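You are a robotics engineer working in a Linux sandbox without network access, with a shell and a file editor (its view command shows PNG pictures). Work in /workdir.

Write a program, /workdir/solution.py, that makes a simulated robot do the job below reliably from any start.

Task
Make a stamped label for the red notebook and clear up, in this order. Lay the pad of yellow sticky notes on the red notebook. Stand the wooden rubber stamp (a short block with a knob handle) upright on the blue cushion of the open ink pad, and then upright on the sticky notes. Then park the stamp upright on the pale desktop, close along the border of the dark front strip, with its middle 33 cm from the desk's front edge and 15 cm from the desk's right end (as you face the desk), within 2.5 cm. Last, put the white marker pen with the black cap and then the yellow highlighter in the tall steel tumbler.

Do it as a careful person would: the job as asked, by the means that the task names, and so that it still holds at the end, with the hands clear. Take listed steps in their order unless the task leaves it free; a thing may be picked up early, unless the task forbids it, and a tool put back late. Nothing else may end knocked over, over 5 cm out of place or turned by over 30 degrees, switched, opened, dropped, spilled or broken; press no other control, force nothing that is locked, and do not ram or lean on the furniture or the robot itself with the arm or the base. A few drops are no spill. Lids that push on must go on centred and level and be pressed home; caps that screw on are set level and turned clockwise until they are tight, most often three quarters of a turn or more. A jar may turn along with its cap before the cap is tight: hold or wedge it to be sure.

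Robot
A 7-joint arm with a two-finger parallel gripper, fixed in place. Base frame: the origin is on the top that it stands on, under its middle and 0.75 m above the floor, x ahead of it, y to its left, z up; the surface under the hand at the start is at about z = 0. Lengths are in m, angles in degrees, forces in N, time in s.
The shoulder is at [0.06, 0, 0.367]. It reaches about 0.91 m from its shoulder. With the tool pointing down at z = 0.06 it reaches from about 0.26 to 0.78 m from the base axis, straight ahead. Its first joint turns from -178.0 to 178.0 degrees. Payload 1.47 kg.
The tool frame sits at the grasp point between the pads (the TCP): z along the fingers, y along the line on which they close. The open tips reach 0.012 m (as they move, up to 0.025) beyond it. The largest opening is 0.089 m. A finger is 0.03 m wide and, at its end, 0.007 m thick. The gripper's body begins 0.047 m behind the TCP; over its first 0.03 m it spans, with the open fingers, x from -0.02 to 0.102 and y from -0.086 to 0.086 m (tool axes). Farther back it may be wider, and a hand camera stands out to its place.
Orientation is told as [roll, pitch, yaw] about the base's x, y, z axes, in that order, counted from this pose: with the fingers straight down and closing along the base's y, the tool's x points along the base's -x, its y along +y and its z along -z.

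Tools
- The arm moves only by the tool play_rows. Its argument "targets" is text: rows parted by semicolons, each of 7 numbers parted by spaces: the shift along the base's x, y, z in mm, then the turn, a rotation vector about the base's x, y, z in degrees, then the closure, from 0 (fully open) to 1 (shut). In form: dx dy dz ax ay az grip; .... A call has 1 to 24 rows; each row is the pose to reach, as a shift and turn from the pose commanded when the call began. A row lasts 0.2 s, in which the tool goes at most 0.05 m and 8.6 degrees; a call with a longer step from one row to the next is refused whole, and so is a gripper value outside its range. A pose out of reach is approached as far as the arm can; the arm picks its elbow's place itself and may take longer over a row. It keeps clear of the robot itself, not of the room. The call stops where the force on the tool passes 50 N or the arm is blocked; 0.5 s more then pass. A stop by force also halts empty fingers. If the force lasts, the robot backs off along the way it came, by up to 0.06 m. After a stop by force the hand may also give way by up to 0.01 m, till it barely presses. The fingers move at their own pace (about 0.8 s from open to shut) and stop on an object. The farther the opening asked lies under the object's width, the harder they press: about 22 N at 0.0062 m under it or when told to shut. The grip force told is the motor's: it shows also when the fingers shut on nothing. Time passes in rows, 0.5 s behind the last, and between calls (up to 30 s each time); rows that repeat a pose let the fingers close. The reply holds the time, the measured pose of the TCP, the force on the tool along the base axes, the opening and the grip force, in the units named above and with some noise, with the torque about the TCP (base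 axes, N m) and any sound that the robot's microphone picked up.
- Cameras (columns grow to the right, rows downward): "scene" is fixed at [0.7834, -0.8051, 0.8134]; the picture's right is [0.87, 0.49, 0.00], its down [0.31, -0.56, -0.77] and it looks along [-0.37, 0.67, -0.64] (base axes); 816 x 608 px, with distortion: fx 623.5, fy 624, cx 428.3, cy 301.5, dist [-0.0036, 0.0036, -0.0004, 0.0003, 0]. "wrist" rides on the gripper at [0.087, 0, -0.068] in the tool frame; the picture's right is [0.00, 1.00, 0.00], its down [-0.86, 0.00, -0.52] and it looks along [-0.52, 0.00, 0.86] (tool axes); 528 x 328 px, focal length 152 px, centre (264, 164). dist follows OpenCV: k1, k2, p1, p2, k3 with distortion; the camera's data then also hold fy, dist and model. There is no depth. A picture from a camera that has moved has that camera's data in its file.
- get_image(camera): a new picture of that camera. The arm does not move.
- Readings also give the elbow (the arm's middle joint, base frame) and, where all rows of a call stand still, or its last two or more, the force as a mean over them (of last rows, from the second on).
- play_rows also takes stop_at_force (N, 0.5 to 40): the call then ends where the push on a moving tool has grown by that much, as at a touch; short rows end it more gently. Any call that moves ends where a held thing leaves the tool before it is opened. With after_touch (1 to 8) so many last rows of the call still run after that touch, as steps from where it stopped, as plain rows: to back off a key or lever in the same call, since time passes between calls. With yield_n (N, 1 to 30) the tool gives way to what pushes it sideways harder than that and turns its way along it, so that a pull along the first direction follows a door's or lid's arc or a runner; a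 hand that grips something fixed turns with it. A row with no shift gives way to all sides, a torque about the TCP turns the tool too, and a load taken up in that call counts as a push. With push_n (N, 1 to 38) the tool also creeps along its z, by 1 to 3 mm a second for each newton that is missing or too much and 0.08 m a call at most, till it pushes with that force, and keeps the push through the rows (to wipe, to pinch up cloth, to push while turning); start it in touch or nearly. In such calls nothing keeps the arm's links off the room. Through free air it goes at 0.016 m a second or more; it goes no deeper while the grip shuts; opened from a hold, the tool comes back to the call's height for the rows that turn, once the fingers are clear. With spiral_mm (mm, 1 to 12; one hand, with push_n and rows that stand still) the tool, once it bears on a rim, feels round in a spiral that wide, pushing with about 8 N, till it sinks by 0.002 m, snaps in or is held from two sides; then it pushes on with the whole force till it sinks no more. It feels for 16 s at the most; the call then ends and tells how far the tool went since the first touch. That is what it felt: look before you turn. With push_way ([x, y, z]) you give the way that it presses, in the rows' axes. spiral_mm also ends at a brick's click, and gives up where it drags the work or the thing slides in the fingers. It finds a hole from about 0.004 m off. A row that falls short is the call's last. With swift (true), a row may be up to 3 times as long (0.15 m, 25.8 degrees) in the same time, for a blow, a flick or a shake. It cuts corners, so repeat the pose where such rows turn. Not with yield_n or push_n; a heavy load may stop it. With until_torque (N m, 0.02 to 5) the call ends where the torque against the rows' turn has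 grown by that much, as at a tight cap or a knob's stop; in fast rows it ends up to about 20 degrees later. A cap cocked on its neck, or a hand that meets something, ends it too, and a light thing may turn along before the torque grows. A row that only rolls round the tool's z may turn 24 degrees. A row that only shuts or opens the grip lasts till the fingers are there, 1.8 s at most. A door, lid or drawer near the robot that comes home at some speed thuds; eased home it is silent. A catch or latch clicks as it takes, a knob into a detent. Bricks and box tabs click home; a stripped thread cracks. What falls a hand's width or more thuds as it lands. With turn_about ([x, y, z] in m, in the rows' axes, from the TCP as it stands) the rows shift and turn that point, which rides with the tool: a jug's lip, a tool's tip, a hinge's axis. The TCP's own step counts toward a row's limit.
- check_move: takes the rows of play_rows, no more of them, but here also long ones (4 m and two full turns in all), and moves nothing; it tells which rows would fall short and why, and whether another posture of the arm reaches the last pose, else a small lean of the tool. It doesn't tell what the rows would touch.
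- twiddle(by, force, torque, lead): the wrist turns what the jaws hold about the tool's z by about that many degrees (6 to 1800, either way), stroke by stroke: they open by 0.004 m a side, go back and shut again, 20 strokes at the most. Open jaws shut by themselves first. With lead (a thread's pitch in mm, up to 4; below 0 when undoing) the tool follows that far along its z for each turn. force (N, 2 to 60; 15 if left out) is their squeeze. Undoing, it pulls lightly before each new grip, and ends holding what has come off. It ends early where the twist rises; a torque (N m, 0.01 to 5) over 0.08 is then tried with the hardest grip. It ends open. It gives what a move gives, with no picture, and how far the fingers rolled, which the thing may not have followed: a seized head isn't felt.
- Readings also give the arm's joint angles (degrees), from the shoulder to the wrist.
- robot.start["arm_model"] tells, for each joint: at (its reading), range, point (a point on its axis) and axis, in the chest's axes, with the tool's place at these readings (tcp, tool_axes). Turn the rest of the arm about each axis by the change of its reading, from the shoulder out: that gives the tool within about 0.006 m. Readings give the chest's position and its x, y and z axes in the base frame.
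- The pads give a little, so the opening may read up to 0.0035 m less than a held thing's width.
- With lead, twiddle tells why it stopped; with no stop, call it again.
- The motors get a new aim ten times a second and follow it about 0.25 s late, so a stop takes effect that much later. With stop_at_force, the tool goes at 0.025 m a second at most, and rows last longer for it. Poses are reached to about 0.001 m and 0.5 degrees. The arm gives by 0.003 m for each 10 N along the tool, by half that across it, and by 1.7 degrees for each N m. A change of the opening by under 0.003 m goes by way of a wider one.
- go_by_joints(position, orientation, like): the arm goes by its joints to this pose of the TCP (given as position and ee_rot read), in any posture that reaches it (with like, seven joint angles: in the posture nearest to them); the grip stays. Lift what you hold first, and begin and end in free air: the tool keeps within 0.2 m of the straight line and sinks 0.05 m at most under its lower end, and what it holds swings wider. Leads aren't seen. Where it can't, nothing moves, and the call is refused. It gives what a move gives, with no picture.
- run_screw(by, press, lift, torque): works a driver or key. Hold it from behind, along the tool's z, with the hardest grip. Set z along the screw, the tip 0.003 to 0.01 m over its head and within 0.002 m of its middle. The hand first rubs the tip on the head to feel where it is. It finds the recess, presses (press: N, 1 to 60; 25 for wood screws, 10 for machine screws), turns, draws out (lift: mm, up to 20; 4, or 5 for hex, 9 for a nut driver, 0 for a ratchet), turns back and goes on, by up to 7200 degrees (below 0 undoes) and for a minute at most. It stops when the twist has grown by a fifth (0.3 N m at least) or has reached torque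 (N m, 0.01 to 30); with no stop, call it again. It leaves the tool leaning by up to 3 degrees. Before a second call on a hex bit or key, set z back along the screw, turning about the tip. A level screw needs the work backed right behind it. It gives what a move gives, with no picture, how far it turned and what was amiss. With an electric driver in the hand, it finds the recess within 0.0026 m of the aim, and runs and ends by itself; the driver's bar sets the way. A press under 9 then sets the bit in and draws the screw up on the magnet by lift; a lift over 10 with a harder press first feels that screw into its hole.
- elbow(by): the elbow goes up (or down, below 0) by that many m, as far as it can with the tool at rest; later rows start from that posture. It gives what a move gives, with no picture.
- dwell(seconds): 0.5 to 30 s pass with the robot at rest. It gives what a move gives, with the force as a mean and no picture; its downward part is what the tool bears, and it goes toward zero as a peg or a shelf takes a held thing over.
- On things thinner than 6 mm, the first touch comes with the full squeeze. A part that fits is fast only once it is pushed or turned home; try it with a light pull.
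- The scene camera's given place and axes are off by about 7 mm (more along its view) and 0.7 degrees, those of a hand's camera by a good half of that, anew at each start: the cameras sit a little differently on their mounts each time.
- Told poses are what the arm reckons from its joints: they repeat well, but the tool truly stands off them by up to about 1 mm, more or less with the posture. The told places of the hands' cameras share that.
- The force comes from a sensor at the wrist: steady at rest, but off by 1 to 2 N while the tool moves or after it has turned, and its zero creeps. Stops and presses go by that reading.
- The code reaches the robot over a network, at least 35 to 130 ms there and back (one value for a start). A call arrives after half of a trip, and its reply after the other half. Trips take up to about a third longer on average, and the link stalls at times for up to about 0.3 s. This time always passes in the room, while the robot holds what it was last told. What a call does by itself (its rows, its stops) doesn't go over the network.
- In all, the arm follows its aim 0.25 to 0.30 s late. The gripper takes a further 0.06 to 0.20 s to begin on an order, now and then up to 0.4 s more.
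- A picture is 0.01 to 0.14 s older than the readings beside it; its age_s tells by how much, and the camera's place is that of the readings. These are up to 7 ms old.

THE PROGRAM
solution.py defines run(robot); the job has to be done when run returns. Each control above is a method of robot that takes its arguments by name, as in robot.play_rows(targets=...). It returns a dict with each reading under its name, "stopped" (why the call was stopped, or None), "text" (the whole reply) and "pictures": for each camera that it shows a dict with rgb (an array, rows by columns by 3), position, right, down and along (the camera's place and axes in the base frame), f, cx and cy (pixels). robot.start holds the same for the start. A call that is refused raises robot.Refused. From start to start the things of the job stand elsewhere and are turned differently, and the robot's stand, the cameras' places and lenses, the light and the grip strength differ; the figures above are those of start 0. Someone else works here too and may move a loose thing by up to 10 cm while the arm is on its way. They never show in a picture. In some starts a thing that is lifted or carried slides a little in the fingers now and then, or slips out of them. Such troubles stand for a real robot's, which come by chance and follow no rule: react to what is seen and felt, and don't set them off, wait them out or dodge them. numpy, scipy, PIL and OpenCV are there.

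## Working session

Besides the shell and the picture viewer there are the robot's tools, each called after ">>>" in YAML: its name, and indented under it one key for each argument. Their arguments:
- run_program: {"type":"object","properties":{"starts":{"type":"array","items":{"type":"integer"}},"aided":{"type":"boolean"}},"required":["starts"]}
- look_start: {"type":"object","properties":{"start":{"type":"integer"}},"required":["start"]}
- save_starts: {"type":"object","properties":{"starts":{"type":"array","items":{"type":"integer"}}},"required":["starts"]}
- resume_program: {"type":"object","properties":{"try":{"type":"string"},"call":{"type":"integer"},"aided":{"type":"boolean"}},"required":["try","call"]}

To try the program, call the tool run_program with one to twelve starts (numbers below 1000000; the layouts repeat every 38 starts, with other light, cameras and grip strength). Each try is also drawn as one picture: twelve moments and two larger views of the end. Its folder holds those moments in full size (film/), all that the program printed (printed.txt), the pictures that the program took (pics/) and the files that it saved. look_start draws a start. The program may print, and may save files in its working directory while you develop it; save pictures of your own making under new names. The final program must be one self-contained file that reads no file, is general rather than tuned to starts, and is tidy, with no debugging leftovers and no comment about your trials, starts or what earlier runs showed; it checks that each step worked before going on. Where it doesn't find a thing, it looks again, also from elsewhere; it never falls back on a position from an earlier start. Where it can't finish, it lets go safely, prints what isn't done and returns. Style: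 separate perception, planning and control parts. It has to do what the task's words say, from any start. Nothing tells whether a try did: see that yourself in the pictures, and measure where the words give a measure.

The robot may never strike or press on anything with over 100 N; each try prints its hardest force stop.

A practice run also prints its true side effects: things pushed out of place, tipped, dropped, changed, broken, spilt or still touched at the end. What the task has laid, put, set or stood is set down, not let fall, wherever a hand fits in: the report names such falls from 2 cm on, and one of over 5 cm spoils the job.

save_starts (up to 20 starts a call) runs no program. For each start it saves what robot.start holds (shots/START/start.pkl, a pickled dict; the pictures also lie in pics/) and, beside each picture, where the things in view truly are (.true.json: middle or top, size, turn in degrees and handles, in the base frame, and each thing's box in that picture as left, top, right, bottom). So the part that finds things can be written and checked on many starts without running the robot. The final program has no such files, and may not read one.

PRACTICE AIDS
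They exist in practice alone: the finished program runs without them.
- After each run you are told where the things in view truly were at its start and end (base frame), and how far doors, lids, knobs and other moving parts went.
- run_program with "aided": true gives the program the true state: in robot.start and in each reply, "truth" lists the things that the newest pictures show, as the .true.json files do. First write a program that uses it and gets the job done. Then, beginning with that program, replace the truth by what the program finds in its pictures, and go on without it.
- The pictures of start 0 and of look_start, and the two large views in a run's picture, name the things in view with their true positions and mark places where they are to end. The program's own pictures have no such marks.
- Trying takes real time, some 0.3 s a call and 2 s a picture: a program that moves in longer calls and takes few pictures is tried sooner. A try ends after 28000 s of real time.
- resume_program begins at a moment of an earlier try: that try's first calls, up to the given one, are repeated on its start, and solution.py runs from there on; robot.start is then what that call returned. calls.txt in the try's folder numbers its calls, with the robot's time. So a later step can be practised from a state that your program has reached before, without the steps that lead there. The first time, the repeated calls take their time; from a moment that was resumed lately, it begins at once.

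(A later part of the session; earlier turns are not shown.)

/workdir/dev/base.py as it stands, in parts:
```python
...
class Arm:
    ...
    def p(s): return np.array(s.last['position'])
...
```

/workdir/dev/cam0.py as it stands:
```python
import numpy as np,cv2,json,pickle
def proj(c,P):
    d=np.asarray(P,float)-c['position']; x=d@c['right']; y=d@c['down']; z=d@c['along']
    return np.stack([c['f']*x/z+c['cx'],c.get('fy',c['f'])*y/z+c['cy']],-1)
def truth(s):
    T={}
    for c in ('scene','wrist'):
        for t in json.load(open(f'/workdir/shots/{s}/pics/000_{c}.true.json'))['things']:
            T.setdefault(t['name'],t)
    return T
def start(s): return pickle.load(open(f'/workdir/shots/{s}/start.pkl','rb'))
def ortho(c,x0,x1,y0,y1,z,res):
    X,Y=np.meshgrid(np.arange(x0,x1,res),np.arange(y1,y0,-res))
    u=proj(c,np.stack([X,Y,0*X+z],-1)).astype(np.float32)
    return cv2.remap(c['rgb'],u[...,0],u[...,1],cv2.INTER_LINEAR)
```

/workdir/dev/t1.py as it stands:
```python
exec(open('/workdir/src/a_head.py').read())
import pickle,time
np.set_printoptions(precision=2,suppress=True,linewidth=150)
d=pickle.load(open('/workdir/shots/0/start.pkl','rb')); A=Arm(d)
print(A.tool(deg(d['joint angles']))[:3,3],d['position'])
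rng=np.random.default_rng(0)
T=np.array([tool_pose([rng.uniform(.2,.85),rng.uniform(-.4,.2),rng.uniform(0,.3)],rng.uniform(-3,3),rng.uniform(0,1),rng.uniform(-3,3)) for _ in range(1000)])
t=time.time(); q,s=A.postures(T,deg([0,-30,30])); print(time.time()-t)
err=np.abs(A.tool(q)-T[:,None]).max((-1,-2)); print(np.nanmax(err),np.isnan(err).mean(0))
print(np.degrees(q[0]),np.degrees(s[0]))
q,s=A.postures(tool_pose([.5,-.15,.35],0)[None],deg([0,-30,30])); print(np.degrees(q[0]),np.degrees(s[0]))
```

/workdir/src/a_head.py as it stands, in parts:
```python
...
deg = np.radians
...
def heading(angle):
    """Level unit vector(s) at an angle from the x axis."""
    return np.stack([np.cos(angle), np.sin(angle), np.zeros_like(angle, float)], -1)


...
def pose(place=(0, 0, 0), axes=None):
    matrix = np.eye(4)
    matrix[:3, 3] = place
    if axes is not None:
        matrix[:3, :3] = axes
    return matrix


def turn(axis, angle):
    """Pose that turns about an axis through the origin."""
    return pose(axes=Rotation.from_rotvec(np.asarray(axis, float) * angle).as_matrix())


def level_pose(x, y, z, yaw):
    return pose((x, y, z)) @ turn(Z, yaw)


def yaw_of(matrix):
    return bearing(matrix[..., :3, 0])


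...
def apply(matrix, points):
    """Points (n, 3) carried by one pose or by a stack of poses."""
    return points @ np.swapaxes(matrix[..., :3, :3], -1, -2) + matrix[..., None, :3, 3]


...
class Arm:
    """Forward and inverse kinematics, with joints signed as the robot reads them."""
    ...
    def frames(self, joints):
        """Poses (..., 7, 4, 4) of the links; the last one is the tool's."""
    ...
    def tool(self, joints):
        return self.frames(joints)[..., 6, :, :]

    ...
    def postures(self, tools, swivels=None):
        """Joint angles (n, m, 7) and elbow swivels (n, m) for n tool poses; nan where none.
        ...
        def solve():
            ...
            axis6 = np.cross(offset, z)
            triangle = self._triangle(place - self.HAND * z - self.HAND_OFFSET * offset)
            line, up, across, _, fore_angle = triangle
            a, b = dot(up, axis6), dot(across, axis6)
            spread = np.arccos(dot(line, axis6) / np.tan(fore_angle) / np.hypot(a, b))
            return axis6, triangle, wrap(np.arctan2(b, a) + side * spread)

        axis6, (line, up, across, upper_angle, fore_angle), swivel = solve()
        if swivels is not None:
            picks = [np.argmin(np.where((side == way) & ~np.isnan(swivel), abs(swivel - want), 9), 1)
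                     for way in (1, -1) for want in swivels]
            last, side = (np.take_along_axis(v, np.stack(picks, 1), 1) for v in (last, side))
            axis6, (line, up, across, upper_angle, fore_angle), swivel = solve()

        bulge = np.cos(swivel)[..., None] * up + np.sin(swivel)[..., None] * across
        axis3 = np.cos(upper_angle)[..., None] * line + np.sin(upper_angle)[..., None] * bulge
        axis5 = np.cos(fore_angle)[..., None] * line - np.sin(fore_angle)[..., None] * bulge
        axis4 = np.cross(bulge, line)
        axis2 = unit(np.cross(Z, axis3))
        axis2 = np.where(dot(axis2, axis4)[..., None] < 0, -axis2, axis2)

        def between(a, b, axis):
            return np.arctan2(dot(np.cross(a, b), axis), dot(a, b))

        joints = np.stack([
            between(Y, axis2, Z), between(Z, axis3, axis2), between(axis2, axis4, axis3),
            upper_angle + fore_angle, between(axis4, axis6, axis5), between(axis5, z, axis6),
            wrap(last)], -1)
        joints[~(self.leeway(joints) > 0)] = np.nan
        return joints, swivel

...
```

View /workdir/dev/v.jpg

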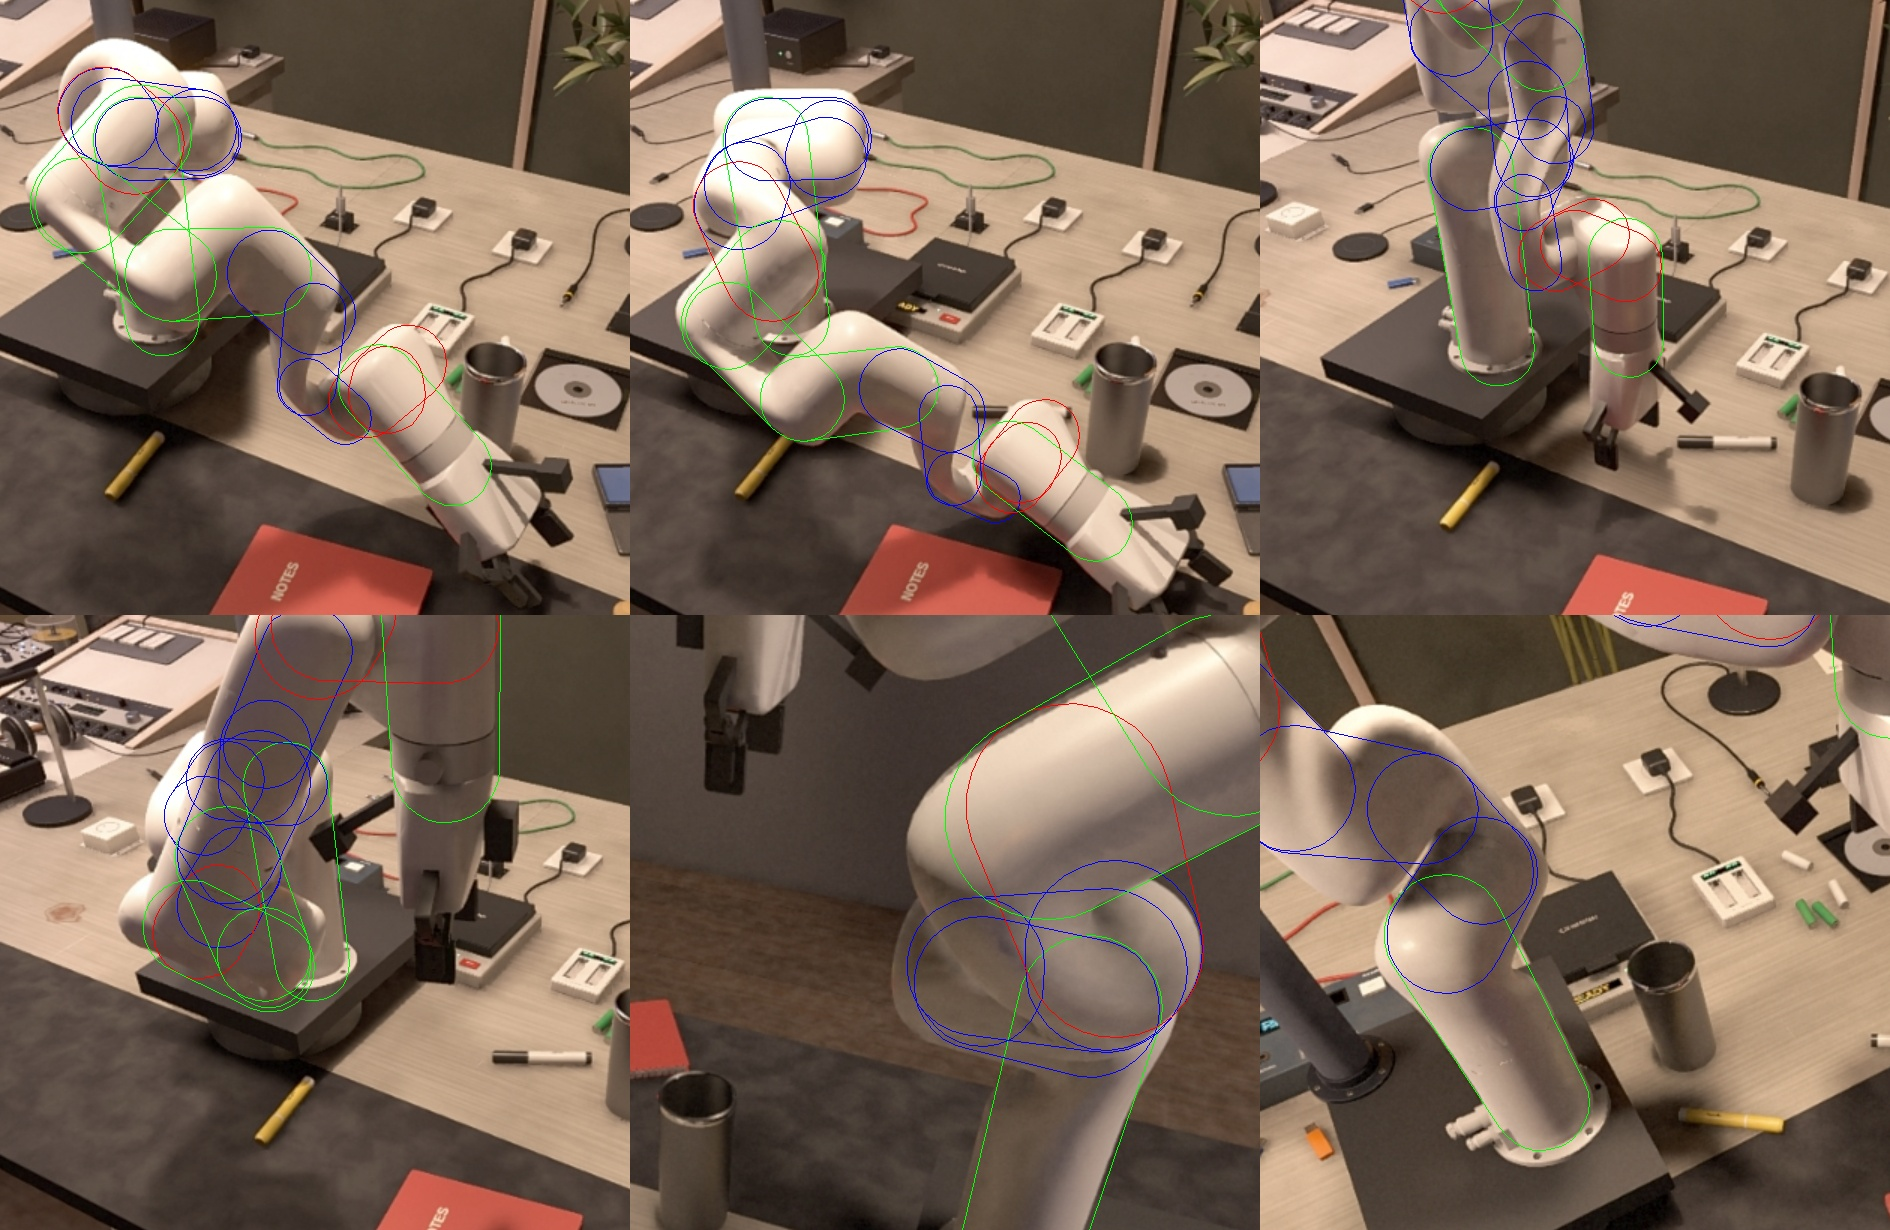

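```bash
cd /workdir; cat > dev/t3.py <<'E'
exec(open('/workdir/src/a_head.py').read())
import pickle,sys; sys.path.insert(0,'/workdir/dev')
from cam0 import proj,start
np.set_printoptions(precision=3,suppress=True,linewidth=150)
def back(c,u,z):
    d=c['along']+c['right']*(u[0]-c['cx'])/c['f']+c['down']*(u[1]-c['cy'])/c['f']
    return c['position']+d*(z-c['position'][2])/d[2]
c=start(0)['pictures']['scene']
for u in [(191,241),(299,279),(395,196)]: print(back(c,u,.1))
L=[r['pictures'] for r in pickle.load(open(f'runs/005_start0/log.pkl','rb'))]; W=[p['wrist'] for p in L if 'wrist' in p]
L4=[r['pictures'] for r in pickle.load(open(f'runs/004_start0/log.pkl','rb'))]; W4=[p['wrist'] for p in L4 if 'wrist' in p]
x0,x1,y0,y1,z0,z1=-.13,.13,-.13,.20,.07,.10
def circ(x,y,z,r): return np.array([x,y,z])+r*heading(np.linspace(0,6.283,60))
LINES=[np.array([[x0,y0,z],[x1,y0,z],[x1,y1,z],[x0,y1,z],[x0,y0,z]]) for z in (z0,z1)]+[circ(0,0,0,.11),circ(0,0,z0,.11),circ(-.03,.15,.1,.025),circ(-.03,.15,.4,.025),circ(.06,0,.1,.063)]
out=[]
for c,box,k in ((W[9],(100,150,340,300),2.5),(W[12],(150,160,390,310),2.5),(W4[-1],(0,178,240,328),2.5),(start(0)['pictures']['scene'],(150,130,450,318),2),(start(33)['pictures']['scene'],(440,70,740,258),2),(start(32)['pictures']['scene'],(340,50,640,238),2),(start(21)['pictures']['scene'],(30,170,330,358),2),(start(22)['pictures']['scene'],(240,90,540,278),2),(start(11)['pictures']['scene'],(0,260,375,494),1.6)):
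    m=(255*(c['rgb'][...,::-1]/255.)**.45).astype(np.uint8); m=cv2.resize(m,None,fx=k,fy=k,interpolation=cv2.INTER_CUBIC)
    for P in LINES:
        P=np.vstack([np.linspace(a,b,8) for a,b in zip(P[:-1],P[1:])]); P=P[(P-c['position'])@c['along']>.02]
        if len(P): cv2.polylines(m,[np.int32((proj(c,P)+.5)*k-.5)],False,(0,255,0),1)
    out.append(cv2.resize(m[int(box[1]*k):int(box[3]*k),int(box[0]*k):int(box[2]*k)],(600,375)))
cv2.imwrite('dev/v.jpg',np.vstack([np.hstack(out[i:i+3]) for i in (0,3,6)]))
E
python3 dev/t3.py
```

```text
[-0.147 -0.12   0.1  ]
[ 0.123 -0.114  0.1  ]
[0.121 0.234 0.1  ]
```

View /workdir/dev/v.jpg

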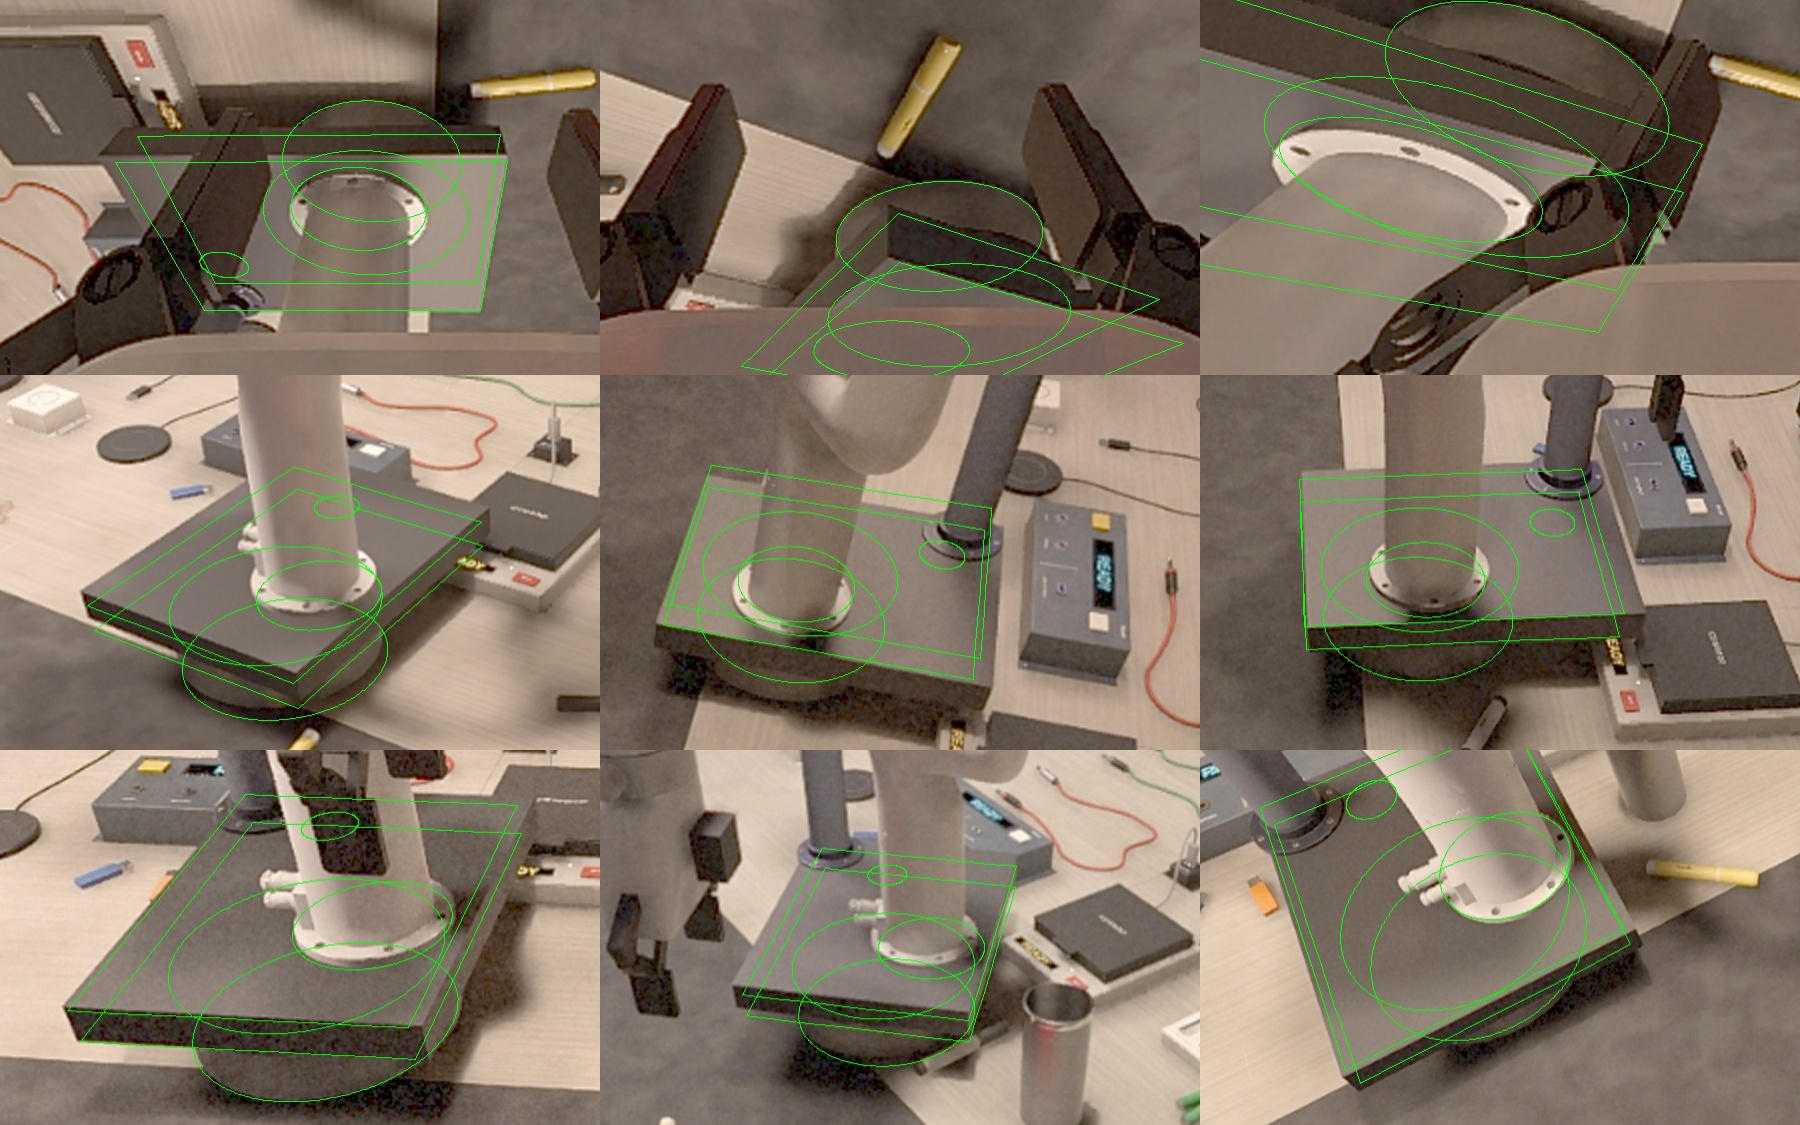

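```bash
cd /workdir; cat > dev/t4.py <<'E'
exec(open('/workdir/src/a_head.py').read())
import pickle,sys; sys.path.insert(0,'/workdir/dev')
from cam0 import proj,start
L=[r['pictures'] for r in pickle.load(open(f'runs/005_start0/log.pkl','rb'))]; W=[p['wrist'] for p in L if 'wrist' in p]
L4=[r['pictures'] for r in pickle.load(open(f'runs/004_start0/log.pkl','rb'))]; W4=[p['wrist'] for p in L4 if 'wrist' in p]
def box(a,b,z0,z1): return np.array([[x,y,z] for x in(-a,a) for y in(-b,b) for z in(z0,z1)])
def lathe(pr): return np.vstack([r*heading(np.linspace(0,6.283,24))+[0,0,z] for r,z in pr])
ST=[box(.031,.015,.003,.022),lathe([(.007,.022),(.007,.055)]),lathe([(.016*np.cos(a),.064+.014*np.sin(a)) for a in np.linspace(-1.5,1.5,9)])]
st=level_pose(.756,-.152,0,0)
ink=level_pose(.713,.104,0,deg(-150)); INK=[box(.048,.029,.014,.014),box(.053,.034,0,.014)]
tum=level_pose(.516,.063,0,0); TUM=[lathe([(.036,.16)]),lathe([(.032,.16)]),lathe([(.03,0)])]
mk=level_pose(.375,.082,.009,deg(-151))@turn(Y,np.pi/2); MK=[lathe([(.009,.02),(.009,.0675)]),lathe([(.008,-.06),(.008,.02)]),lathe([(.008,-.06),(.008,-.0675)])]
hl=level_pose(.139,-.174,.0085,deg(-82))@turn(Y,np.pi/2); HL=[lathe([(.0085,-.055),(.0085,.061)]),lathe([(.0075,-.055),(.0075,-.061)])]
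sc=start(0)['pictures']['scene']
out=[]
for c,T,parts in ((W[3],st,ST),(W[7],st,ST),(W4[8],st,ST),(W4[9],st,ST),(sc,st,ST),(W[-1],ink,INK),(W[3],ink,INK),(W[-3],tum,TUM),(W[1],tum,TUM),(W[11],mk,MK),(W[10],mk,MK),(W[13],hl,HL)):
    U=[proj(c,apply(T,p)) for p in parts]; a=np.vstack(U); lo=a.min(0); hi=a.max(0); mid=(lo+hi)/2; half=(hi-lo).max()*.62; k=200/half
    M=np.array([[k,0,200-k*mid[0]],[0,k,200-k*mid[1]]])
    m=cv2.warpAffine((255*(c['rgb'][...,::-1]/255.)**.6).astype(np.uint8),M,(400,400),flags=cv2.INTER_CUBIC)
    for u in U: cv2.polylines(m,[cv2.convexHull(np.int32((u-mid)*k+200))],True,(0,255,0),1)
    out.append(m)
cv2.imwrite('dev/v.jpg',np.vstack([np.hstack(out[i:i+4]) for i in (0,4,8)]))
E
python3 dev/t4.py
```

```text
(no output)
```

View /workdir/dev/v.jpg

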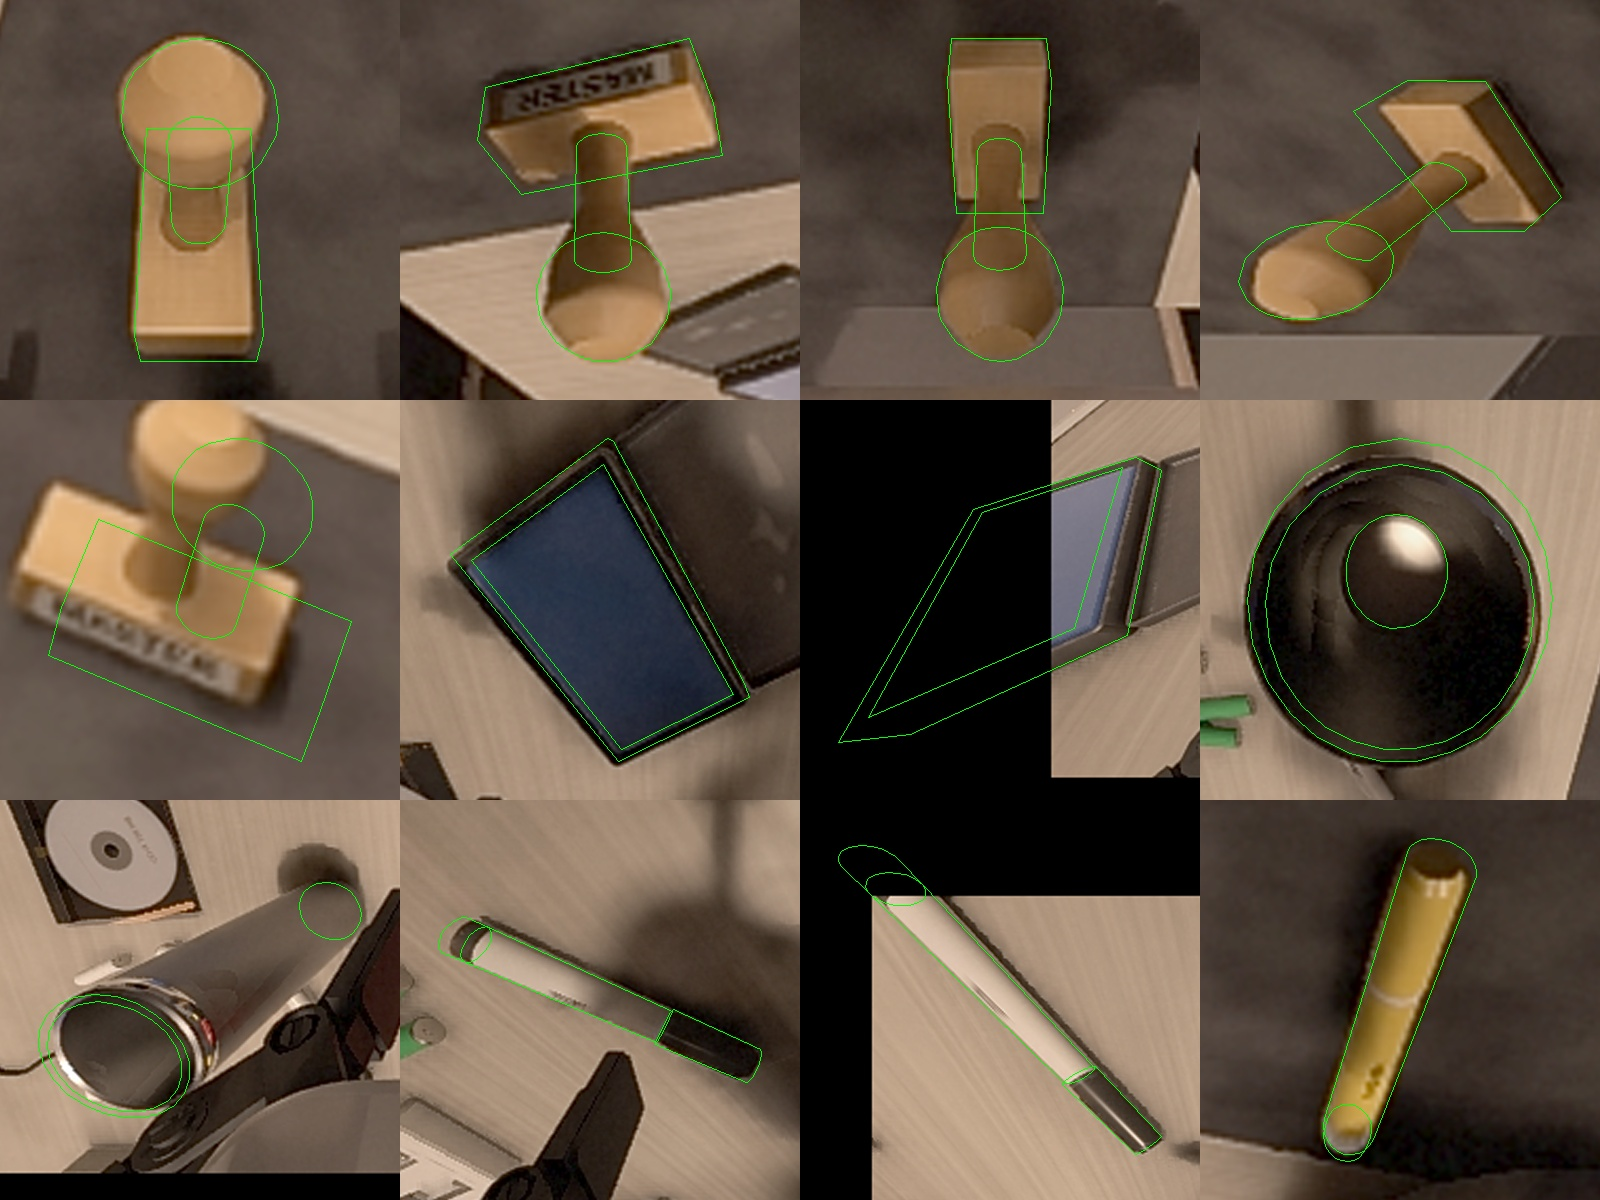

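```bash
cd /workdir; python3 - <<'E'
s=open('src/a_head.py').read()
old=s[s.index("        if swivels is not None:\n"):s.index("        bulge = ")]
new='''        if swivels is not None:
            wanted = np.tile(swivels, 2)[:, None]
            ways = np.repeat([1.0, -1.0], len(swivels))[:, None]

            def nearest(miss):
                return np.argmin(np.nan_to_num(miss, nan=9), -1)[..., None]

            miss = np.where(side[:, None] == ways, abs(swivel[:, None] - wanted), np.nan)
            finer = last[0][nearest(miss)] + deg(np.linspace(-1, 1, 9))
            last, side = finer.reshape(len(tools), -1), np.repeat(ways, 9)
            miss = abs(solve()[2].reshape(finer.shape) - wanted)
            last, side = np.take_along_axis(finer, nearest(miss), -1)[..., 0], ways[:, 0]
            axis6, (line, up, across, upper_angle, fore_angle), swivel = solve()

'''
s=s.replace(old,new)
s+='''
    def nearest(self, tool, joints):
        """The posture for a tool pose that is nearest to the given joint angles, or None."""
        options = self.postures(tool[None])[0][0]
        effort = np.linalg.norm(options - joints, axis=1)
        return None if np.isnan(effort).all() else options[np.nanargmin(effort)]


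# Shapes. A thing's frame has its origin in the middle of its foot, x along its
# length and z up; a pen's origin is its middle, with x towards the cap.

NOTES, NOTEBOOK, CUSHION, STAMP = "sticky notes", "notebook", "ink pad", "rubber stamp"
MARKER, HIGHLIGHTER, TUMBLER = "marker pen", "highlighter", "steel tumbler"
PENS = (MARKER, HIGHLIGHTER)
SIZE = {
    NOTES: (0.076, 0.076, 0.010), NOTEBOOK: (0.155, 0.210, 0.013), CUSHION: (0.096, 0.058, 0.014),
    STAMP: (0.060, 0.028, 0.078), MARKER: (0.135, 0.018, 0.018), HIGHLIGHTER: (0.122, 0.017, 0.017),
    TUMBLER: (0.072, 0.072, 0.160),
}
BLOCK_HEIGHT, KNOB_HEIGHT, KNOB_RADIUS = 0.021, 0.064, 0.015
TUMBLER_BORE, TUMBLER_FLOOR = 0.031, 0.007
FULL_OPENING, FINGER_HALF_WIDTH = 0.089, 0.015


def beads(path, radius, spacing):
    """Spheres (x, y, z, radius) strung along a polyline."""
    path = np.asarray(path, float)
    centres = [path[:1]]
    for a, b in zip(path, path[1:]):
        centres.append(np.linspace(a, b, int(np.ceil(np.linalg.norm(b - a) / spacing)) + 1)[1:])
    centres = np.vstack(centres)
    return np.column_stack([centres, np.full(len(centres), radius)])


def carried(matrix, spheres):
    """Spheres moved by one pose or by a stack of poses."""
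    centres = apply(matrix, spheres[:, :3])
    return np.concatenate([centres, np.broadcast_to(spheres[:, 3:], centres.shape[:-1] + (1,))], -1)


LINK_SPHERES = [
    beads([(0, 0, -0.23), (0, 0, 0)], 0.053, 0.046),
    beads([(0, 0, 0.08), (0, -0.11, 0.08), (0, -0.11, 0), (0, -0.21, 0)], 0.050, 0.055),
    beads([(0, 0, -0.04), (0.0525, 0, 0)], 0.048, 0.07),
    beads([(0, 0, 0.07), (0.0775, -0.07, 0.07), (0.0775, -0.08, 0), (0.0775, -0.16, 0)], 0.046, 0.04),
    np.vstack([beads([(0, 0, -0.14)], 0.042, 1),
               beads([(0, 0.03, -0.1), (0, 0.06, -0.07), (0, 0.06, 0)], 0.033, 0.035)]),
    beads([(0, 0, 0.03), (0, 0, -0.01), (0.076, -0.005, 0), (0.076, 0.085, 0)], 0.043, 0.04),
]


def fingertip(opening):
    """How far the fingers' ends reach beyond the TCP; they ride on swinging links."""
    return np.sqrt(0.055 ** 2 - (opening / 2 - 0.009) ** 2) - 0.030


def finger_spheres(opening):
    tip, face = fingertip(opening), opening / 2
    finger = [(x, face + 0.0035, tip - back, 0.0035)
              for x in (-0.0115, 0, 0.0115) for back in (0.0035, 0.011)]
    finger += [(x, face + 0.007, tip - back, 0.007) for x in (-0.008, 0.008) for back in (0.021, 0.032)]
    finger += [(0, face + 0.011, tip - 0.046, 0.014), (0, face + 0.02, tip - 0.059, 0.013),
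               (0, face + 0.029, tip - 0.074, 0.013)]
    return np.vstack([finger, np.multiply(finger, (1, -1, 1, 1))])


PALM_SPHERES = np.array(
    [(x, y, -0.055, 0.009) for x in (-0.013, 0.013) for y in np.linspace(-0.045, 0.045, 7)]
    + [(0, y, z, r) for z, r in ((-0.082, 0.031), (-0.12, 0.04)) for y in (-0.022, 0.022)]
    + [(0.087, 0, -0.072, 0.023), (0.06, 0, -0.097, 0.014), (-0.038, 0, -0.105, 0.028),
       (0, 0.042, -0.162, 0.017)])


def hand_spheres(opening):
    return np.vstack([finger_spheres(opening), PALM_SPHERES])


def thing_spheres(name):
    """Spheres that fill a thing which can be carried."""
    length, width, height = SIZE[name]
    if name in PENS:
        end = (length - width) / 2
        return beads([(-end, 0, 0), (end, 0, 0)], width / 2, 0.015)
    radius = min(height, BLOCK_HEIGHT) / 2
    spheres = [(x * (length / 2 - radius / 2), y * (width / 2 - radius / 2), radius, radius)
               for x in (-1, 0, 1) for y in (-1, 1)]
    if name == STAMP:
        spheres += [(0, 0, 0.04, 0.011), (0, 0, KNOB_HEIGHT, KNOB_RADIUS)]
    return np.array(spheres)


@dataclass
class Prism:
    """Upright obstacle: a rectangle grown by a radius, between two heights, maybe bored out."""
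    frame: np.ndarray
    half: tuple
    radius: float
    bottom: float
    top: float
    bore: float = 0.0

    def distance(self, points):
        offset = points[..., :2] - self.frame[:2, 3]
        local = np.abs(offset @ heading(yaw_of(self.frame) + np.array([0, np.pi / 2]))[:, :2].T) - self.half
        outside = np.maximum(local, 0)
        across = np.hypot(outside[..., 0], outside[..., 1]) + np.minimum(np.maximum(local[..., 0], local[..., 1]), 0)
        across = np.maximum(across - self.radius, self.bore - across) if self.bore else across - self.radius
        along = np.maximum(self.bottom - points[..., 2], points[..., 2] - self.top)
        return np.hypot(np.maximum(across, 0), np.maximum(along, 0)) + np.minimum(np.maximum(across, along), 0)


STAND = [
    Prism(pose((0, 0.0475, 0)), (0.135, 0.1775), 0.0, 0.07, 0.10),
    Prism(pose(), (0, 0), 0.11, 0.0, 0.07),
    Prism(pose((-0.10, 0.175, 0)), (0, 0), 0.035, 0.10, 2.0),
]
'''
open('src/a_head.py','w').write(s)
E
python3 dev/t1.py
cat > dev/t5.py <<'E'
exec(open('/workdir/src/a_head.py').read())
import pickle,sys; sys.path.insert(0,'/workdir/dev')
from cam0 import proj,start
A=Arm(start(0))
L=[r for f in ('005_start0','004_start0') for r in pickle.load(open(f'runs/{f}/log.pkl','rb')) if 'scene' in r['pictures']]
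out=[]
for r,q,g in ((L[6],[-58.2, 53.2, 29.4, 24.9, 2.0, 88.8, -45.5],.089),(L[8],[107.2, -102.4, -31.2, 104.1, -90.3, 149.6, -175.1],0),(L[10],[109.1, -94.1, -38.3, 70.5, -118.3, 135.7, -134.0],.022),(L[11],[109.1, -94.1, -38.3, 70.5, -118.3, 135.7, -134.0],.089)):
    c=dict(r['pictures']['scene']); F=A.frames(deg(q)); c['cx']-=6; c['cy']-=6
    S=np.vstack([carried(F[6],hand_spheres(g)),carried(F[5],LINK_SPHERES[5])])
    mid=proj(c,apply(F[6],np.array([[0.02,0,-.07]])))[0]; half=.15*c['f']/((F[6][:3,3]-c['position'])@c['along']); k=220/half
    m=cv2.warpAffine((255*(c['rgb'][...,::-1]/255.)**.6).astype(np.uint8),np.array([[k,0,220-k*mid[0]],[0,k,220-k*mid[1]]]),(440,440),flags=cv2.INTER_CUBIC)
    for s in S: cv2.circle(m,tuple(np.int32((proj(c,s[:3])-mid)*k+220)),int(k*s[3]*c['f']/((s[:3]-c['position'])@c['along'])),(0,255,0),1)
    out.append(m)
cv2.imwrite('dev/v.jpg',np.hstack(out))
E
python3 dev/t5.py
```

```text
[0.3  0.12 0.47] [0.2984, 0.1166, 0.4693]
0.32195448875427246
2.0122792321330962e-15 [0.21 0.23 0.23 0.33 0.28 0.27]
[[nan nan nan nan nan nan nan]
 [nan nan nan nan nan nan nan]
 [nan nan nan nan nan nan nan]
 [nan nan nan nan nan nan nan]
 [nan nan nan nan nan nan nan]
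 [nan nan nan nan nan nan nan]] [nan nan nan nan nan nan]
[[ -15.88   -1.72   -2.91  115.06   -0.1    66.66  -18.75]
 [-111.21  -25.91   81.12  113.78   26.91   72.48  -39.75]
 [  73.5   -25.77  -81.13  113.79  -26.78   72.42    2.  ]
 [    nan     nan     nan     nan     nan     nan     nan]
 [   9.64   36.51  -50.21   74.76 -152.43  -81.02  141.  ]
 [    nan     nan     nan     nan     nan     nan     nan]] [  0.1  -29.97  29.81   0.11 -29.82  30.06]
```

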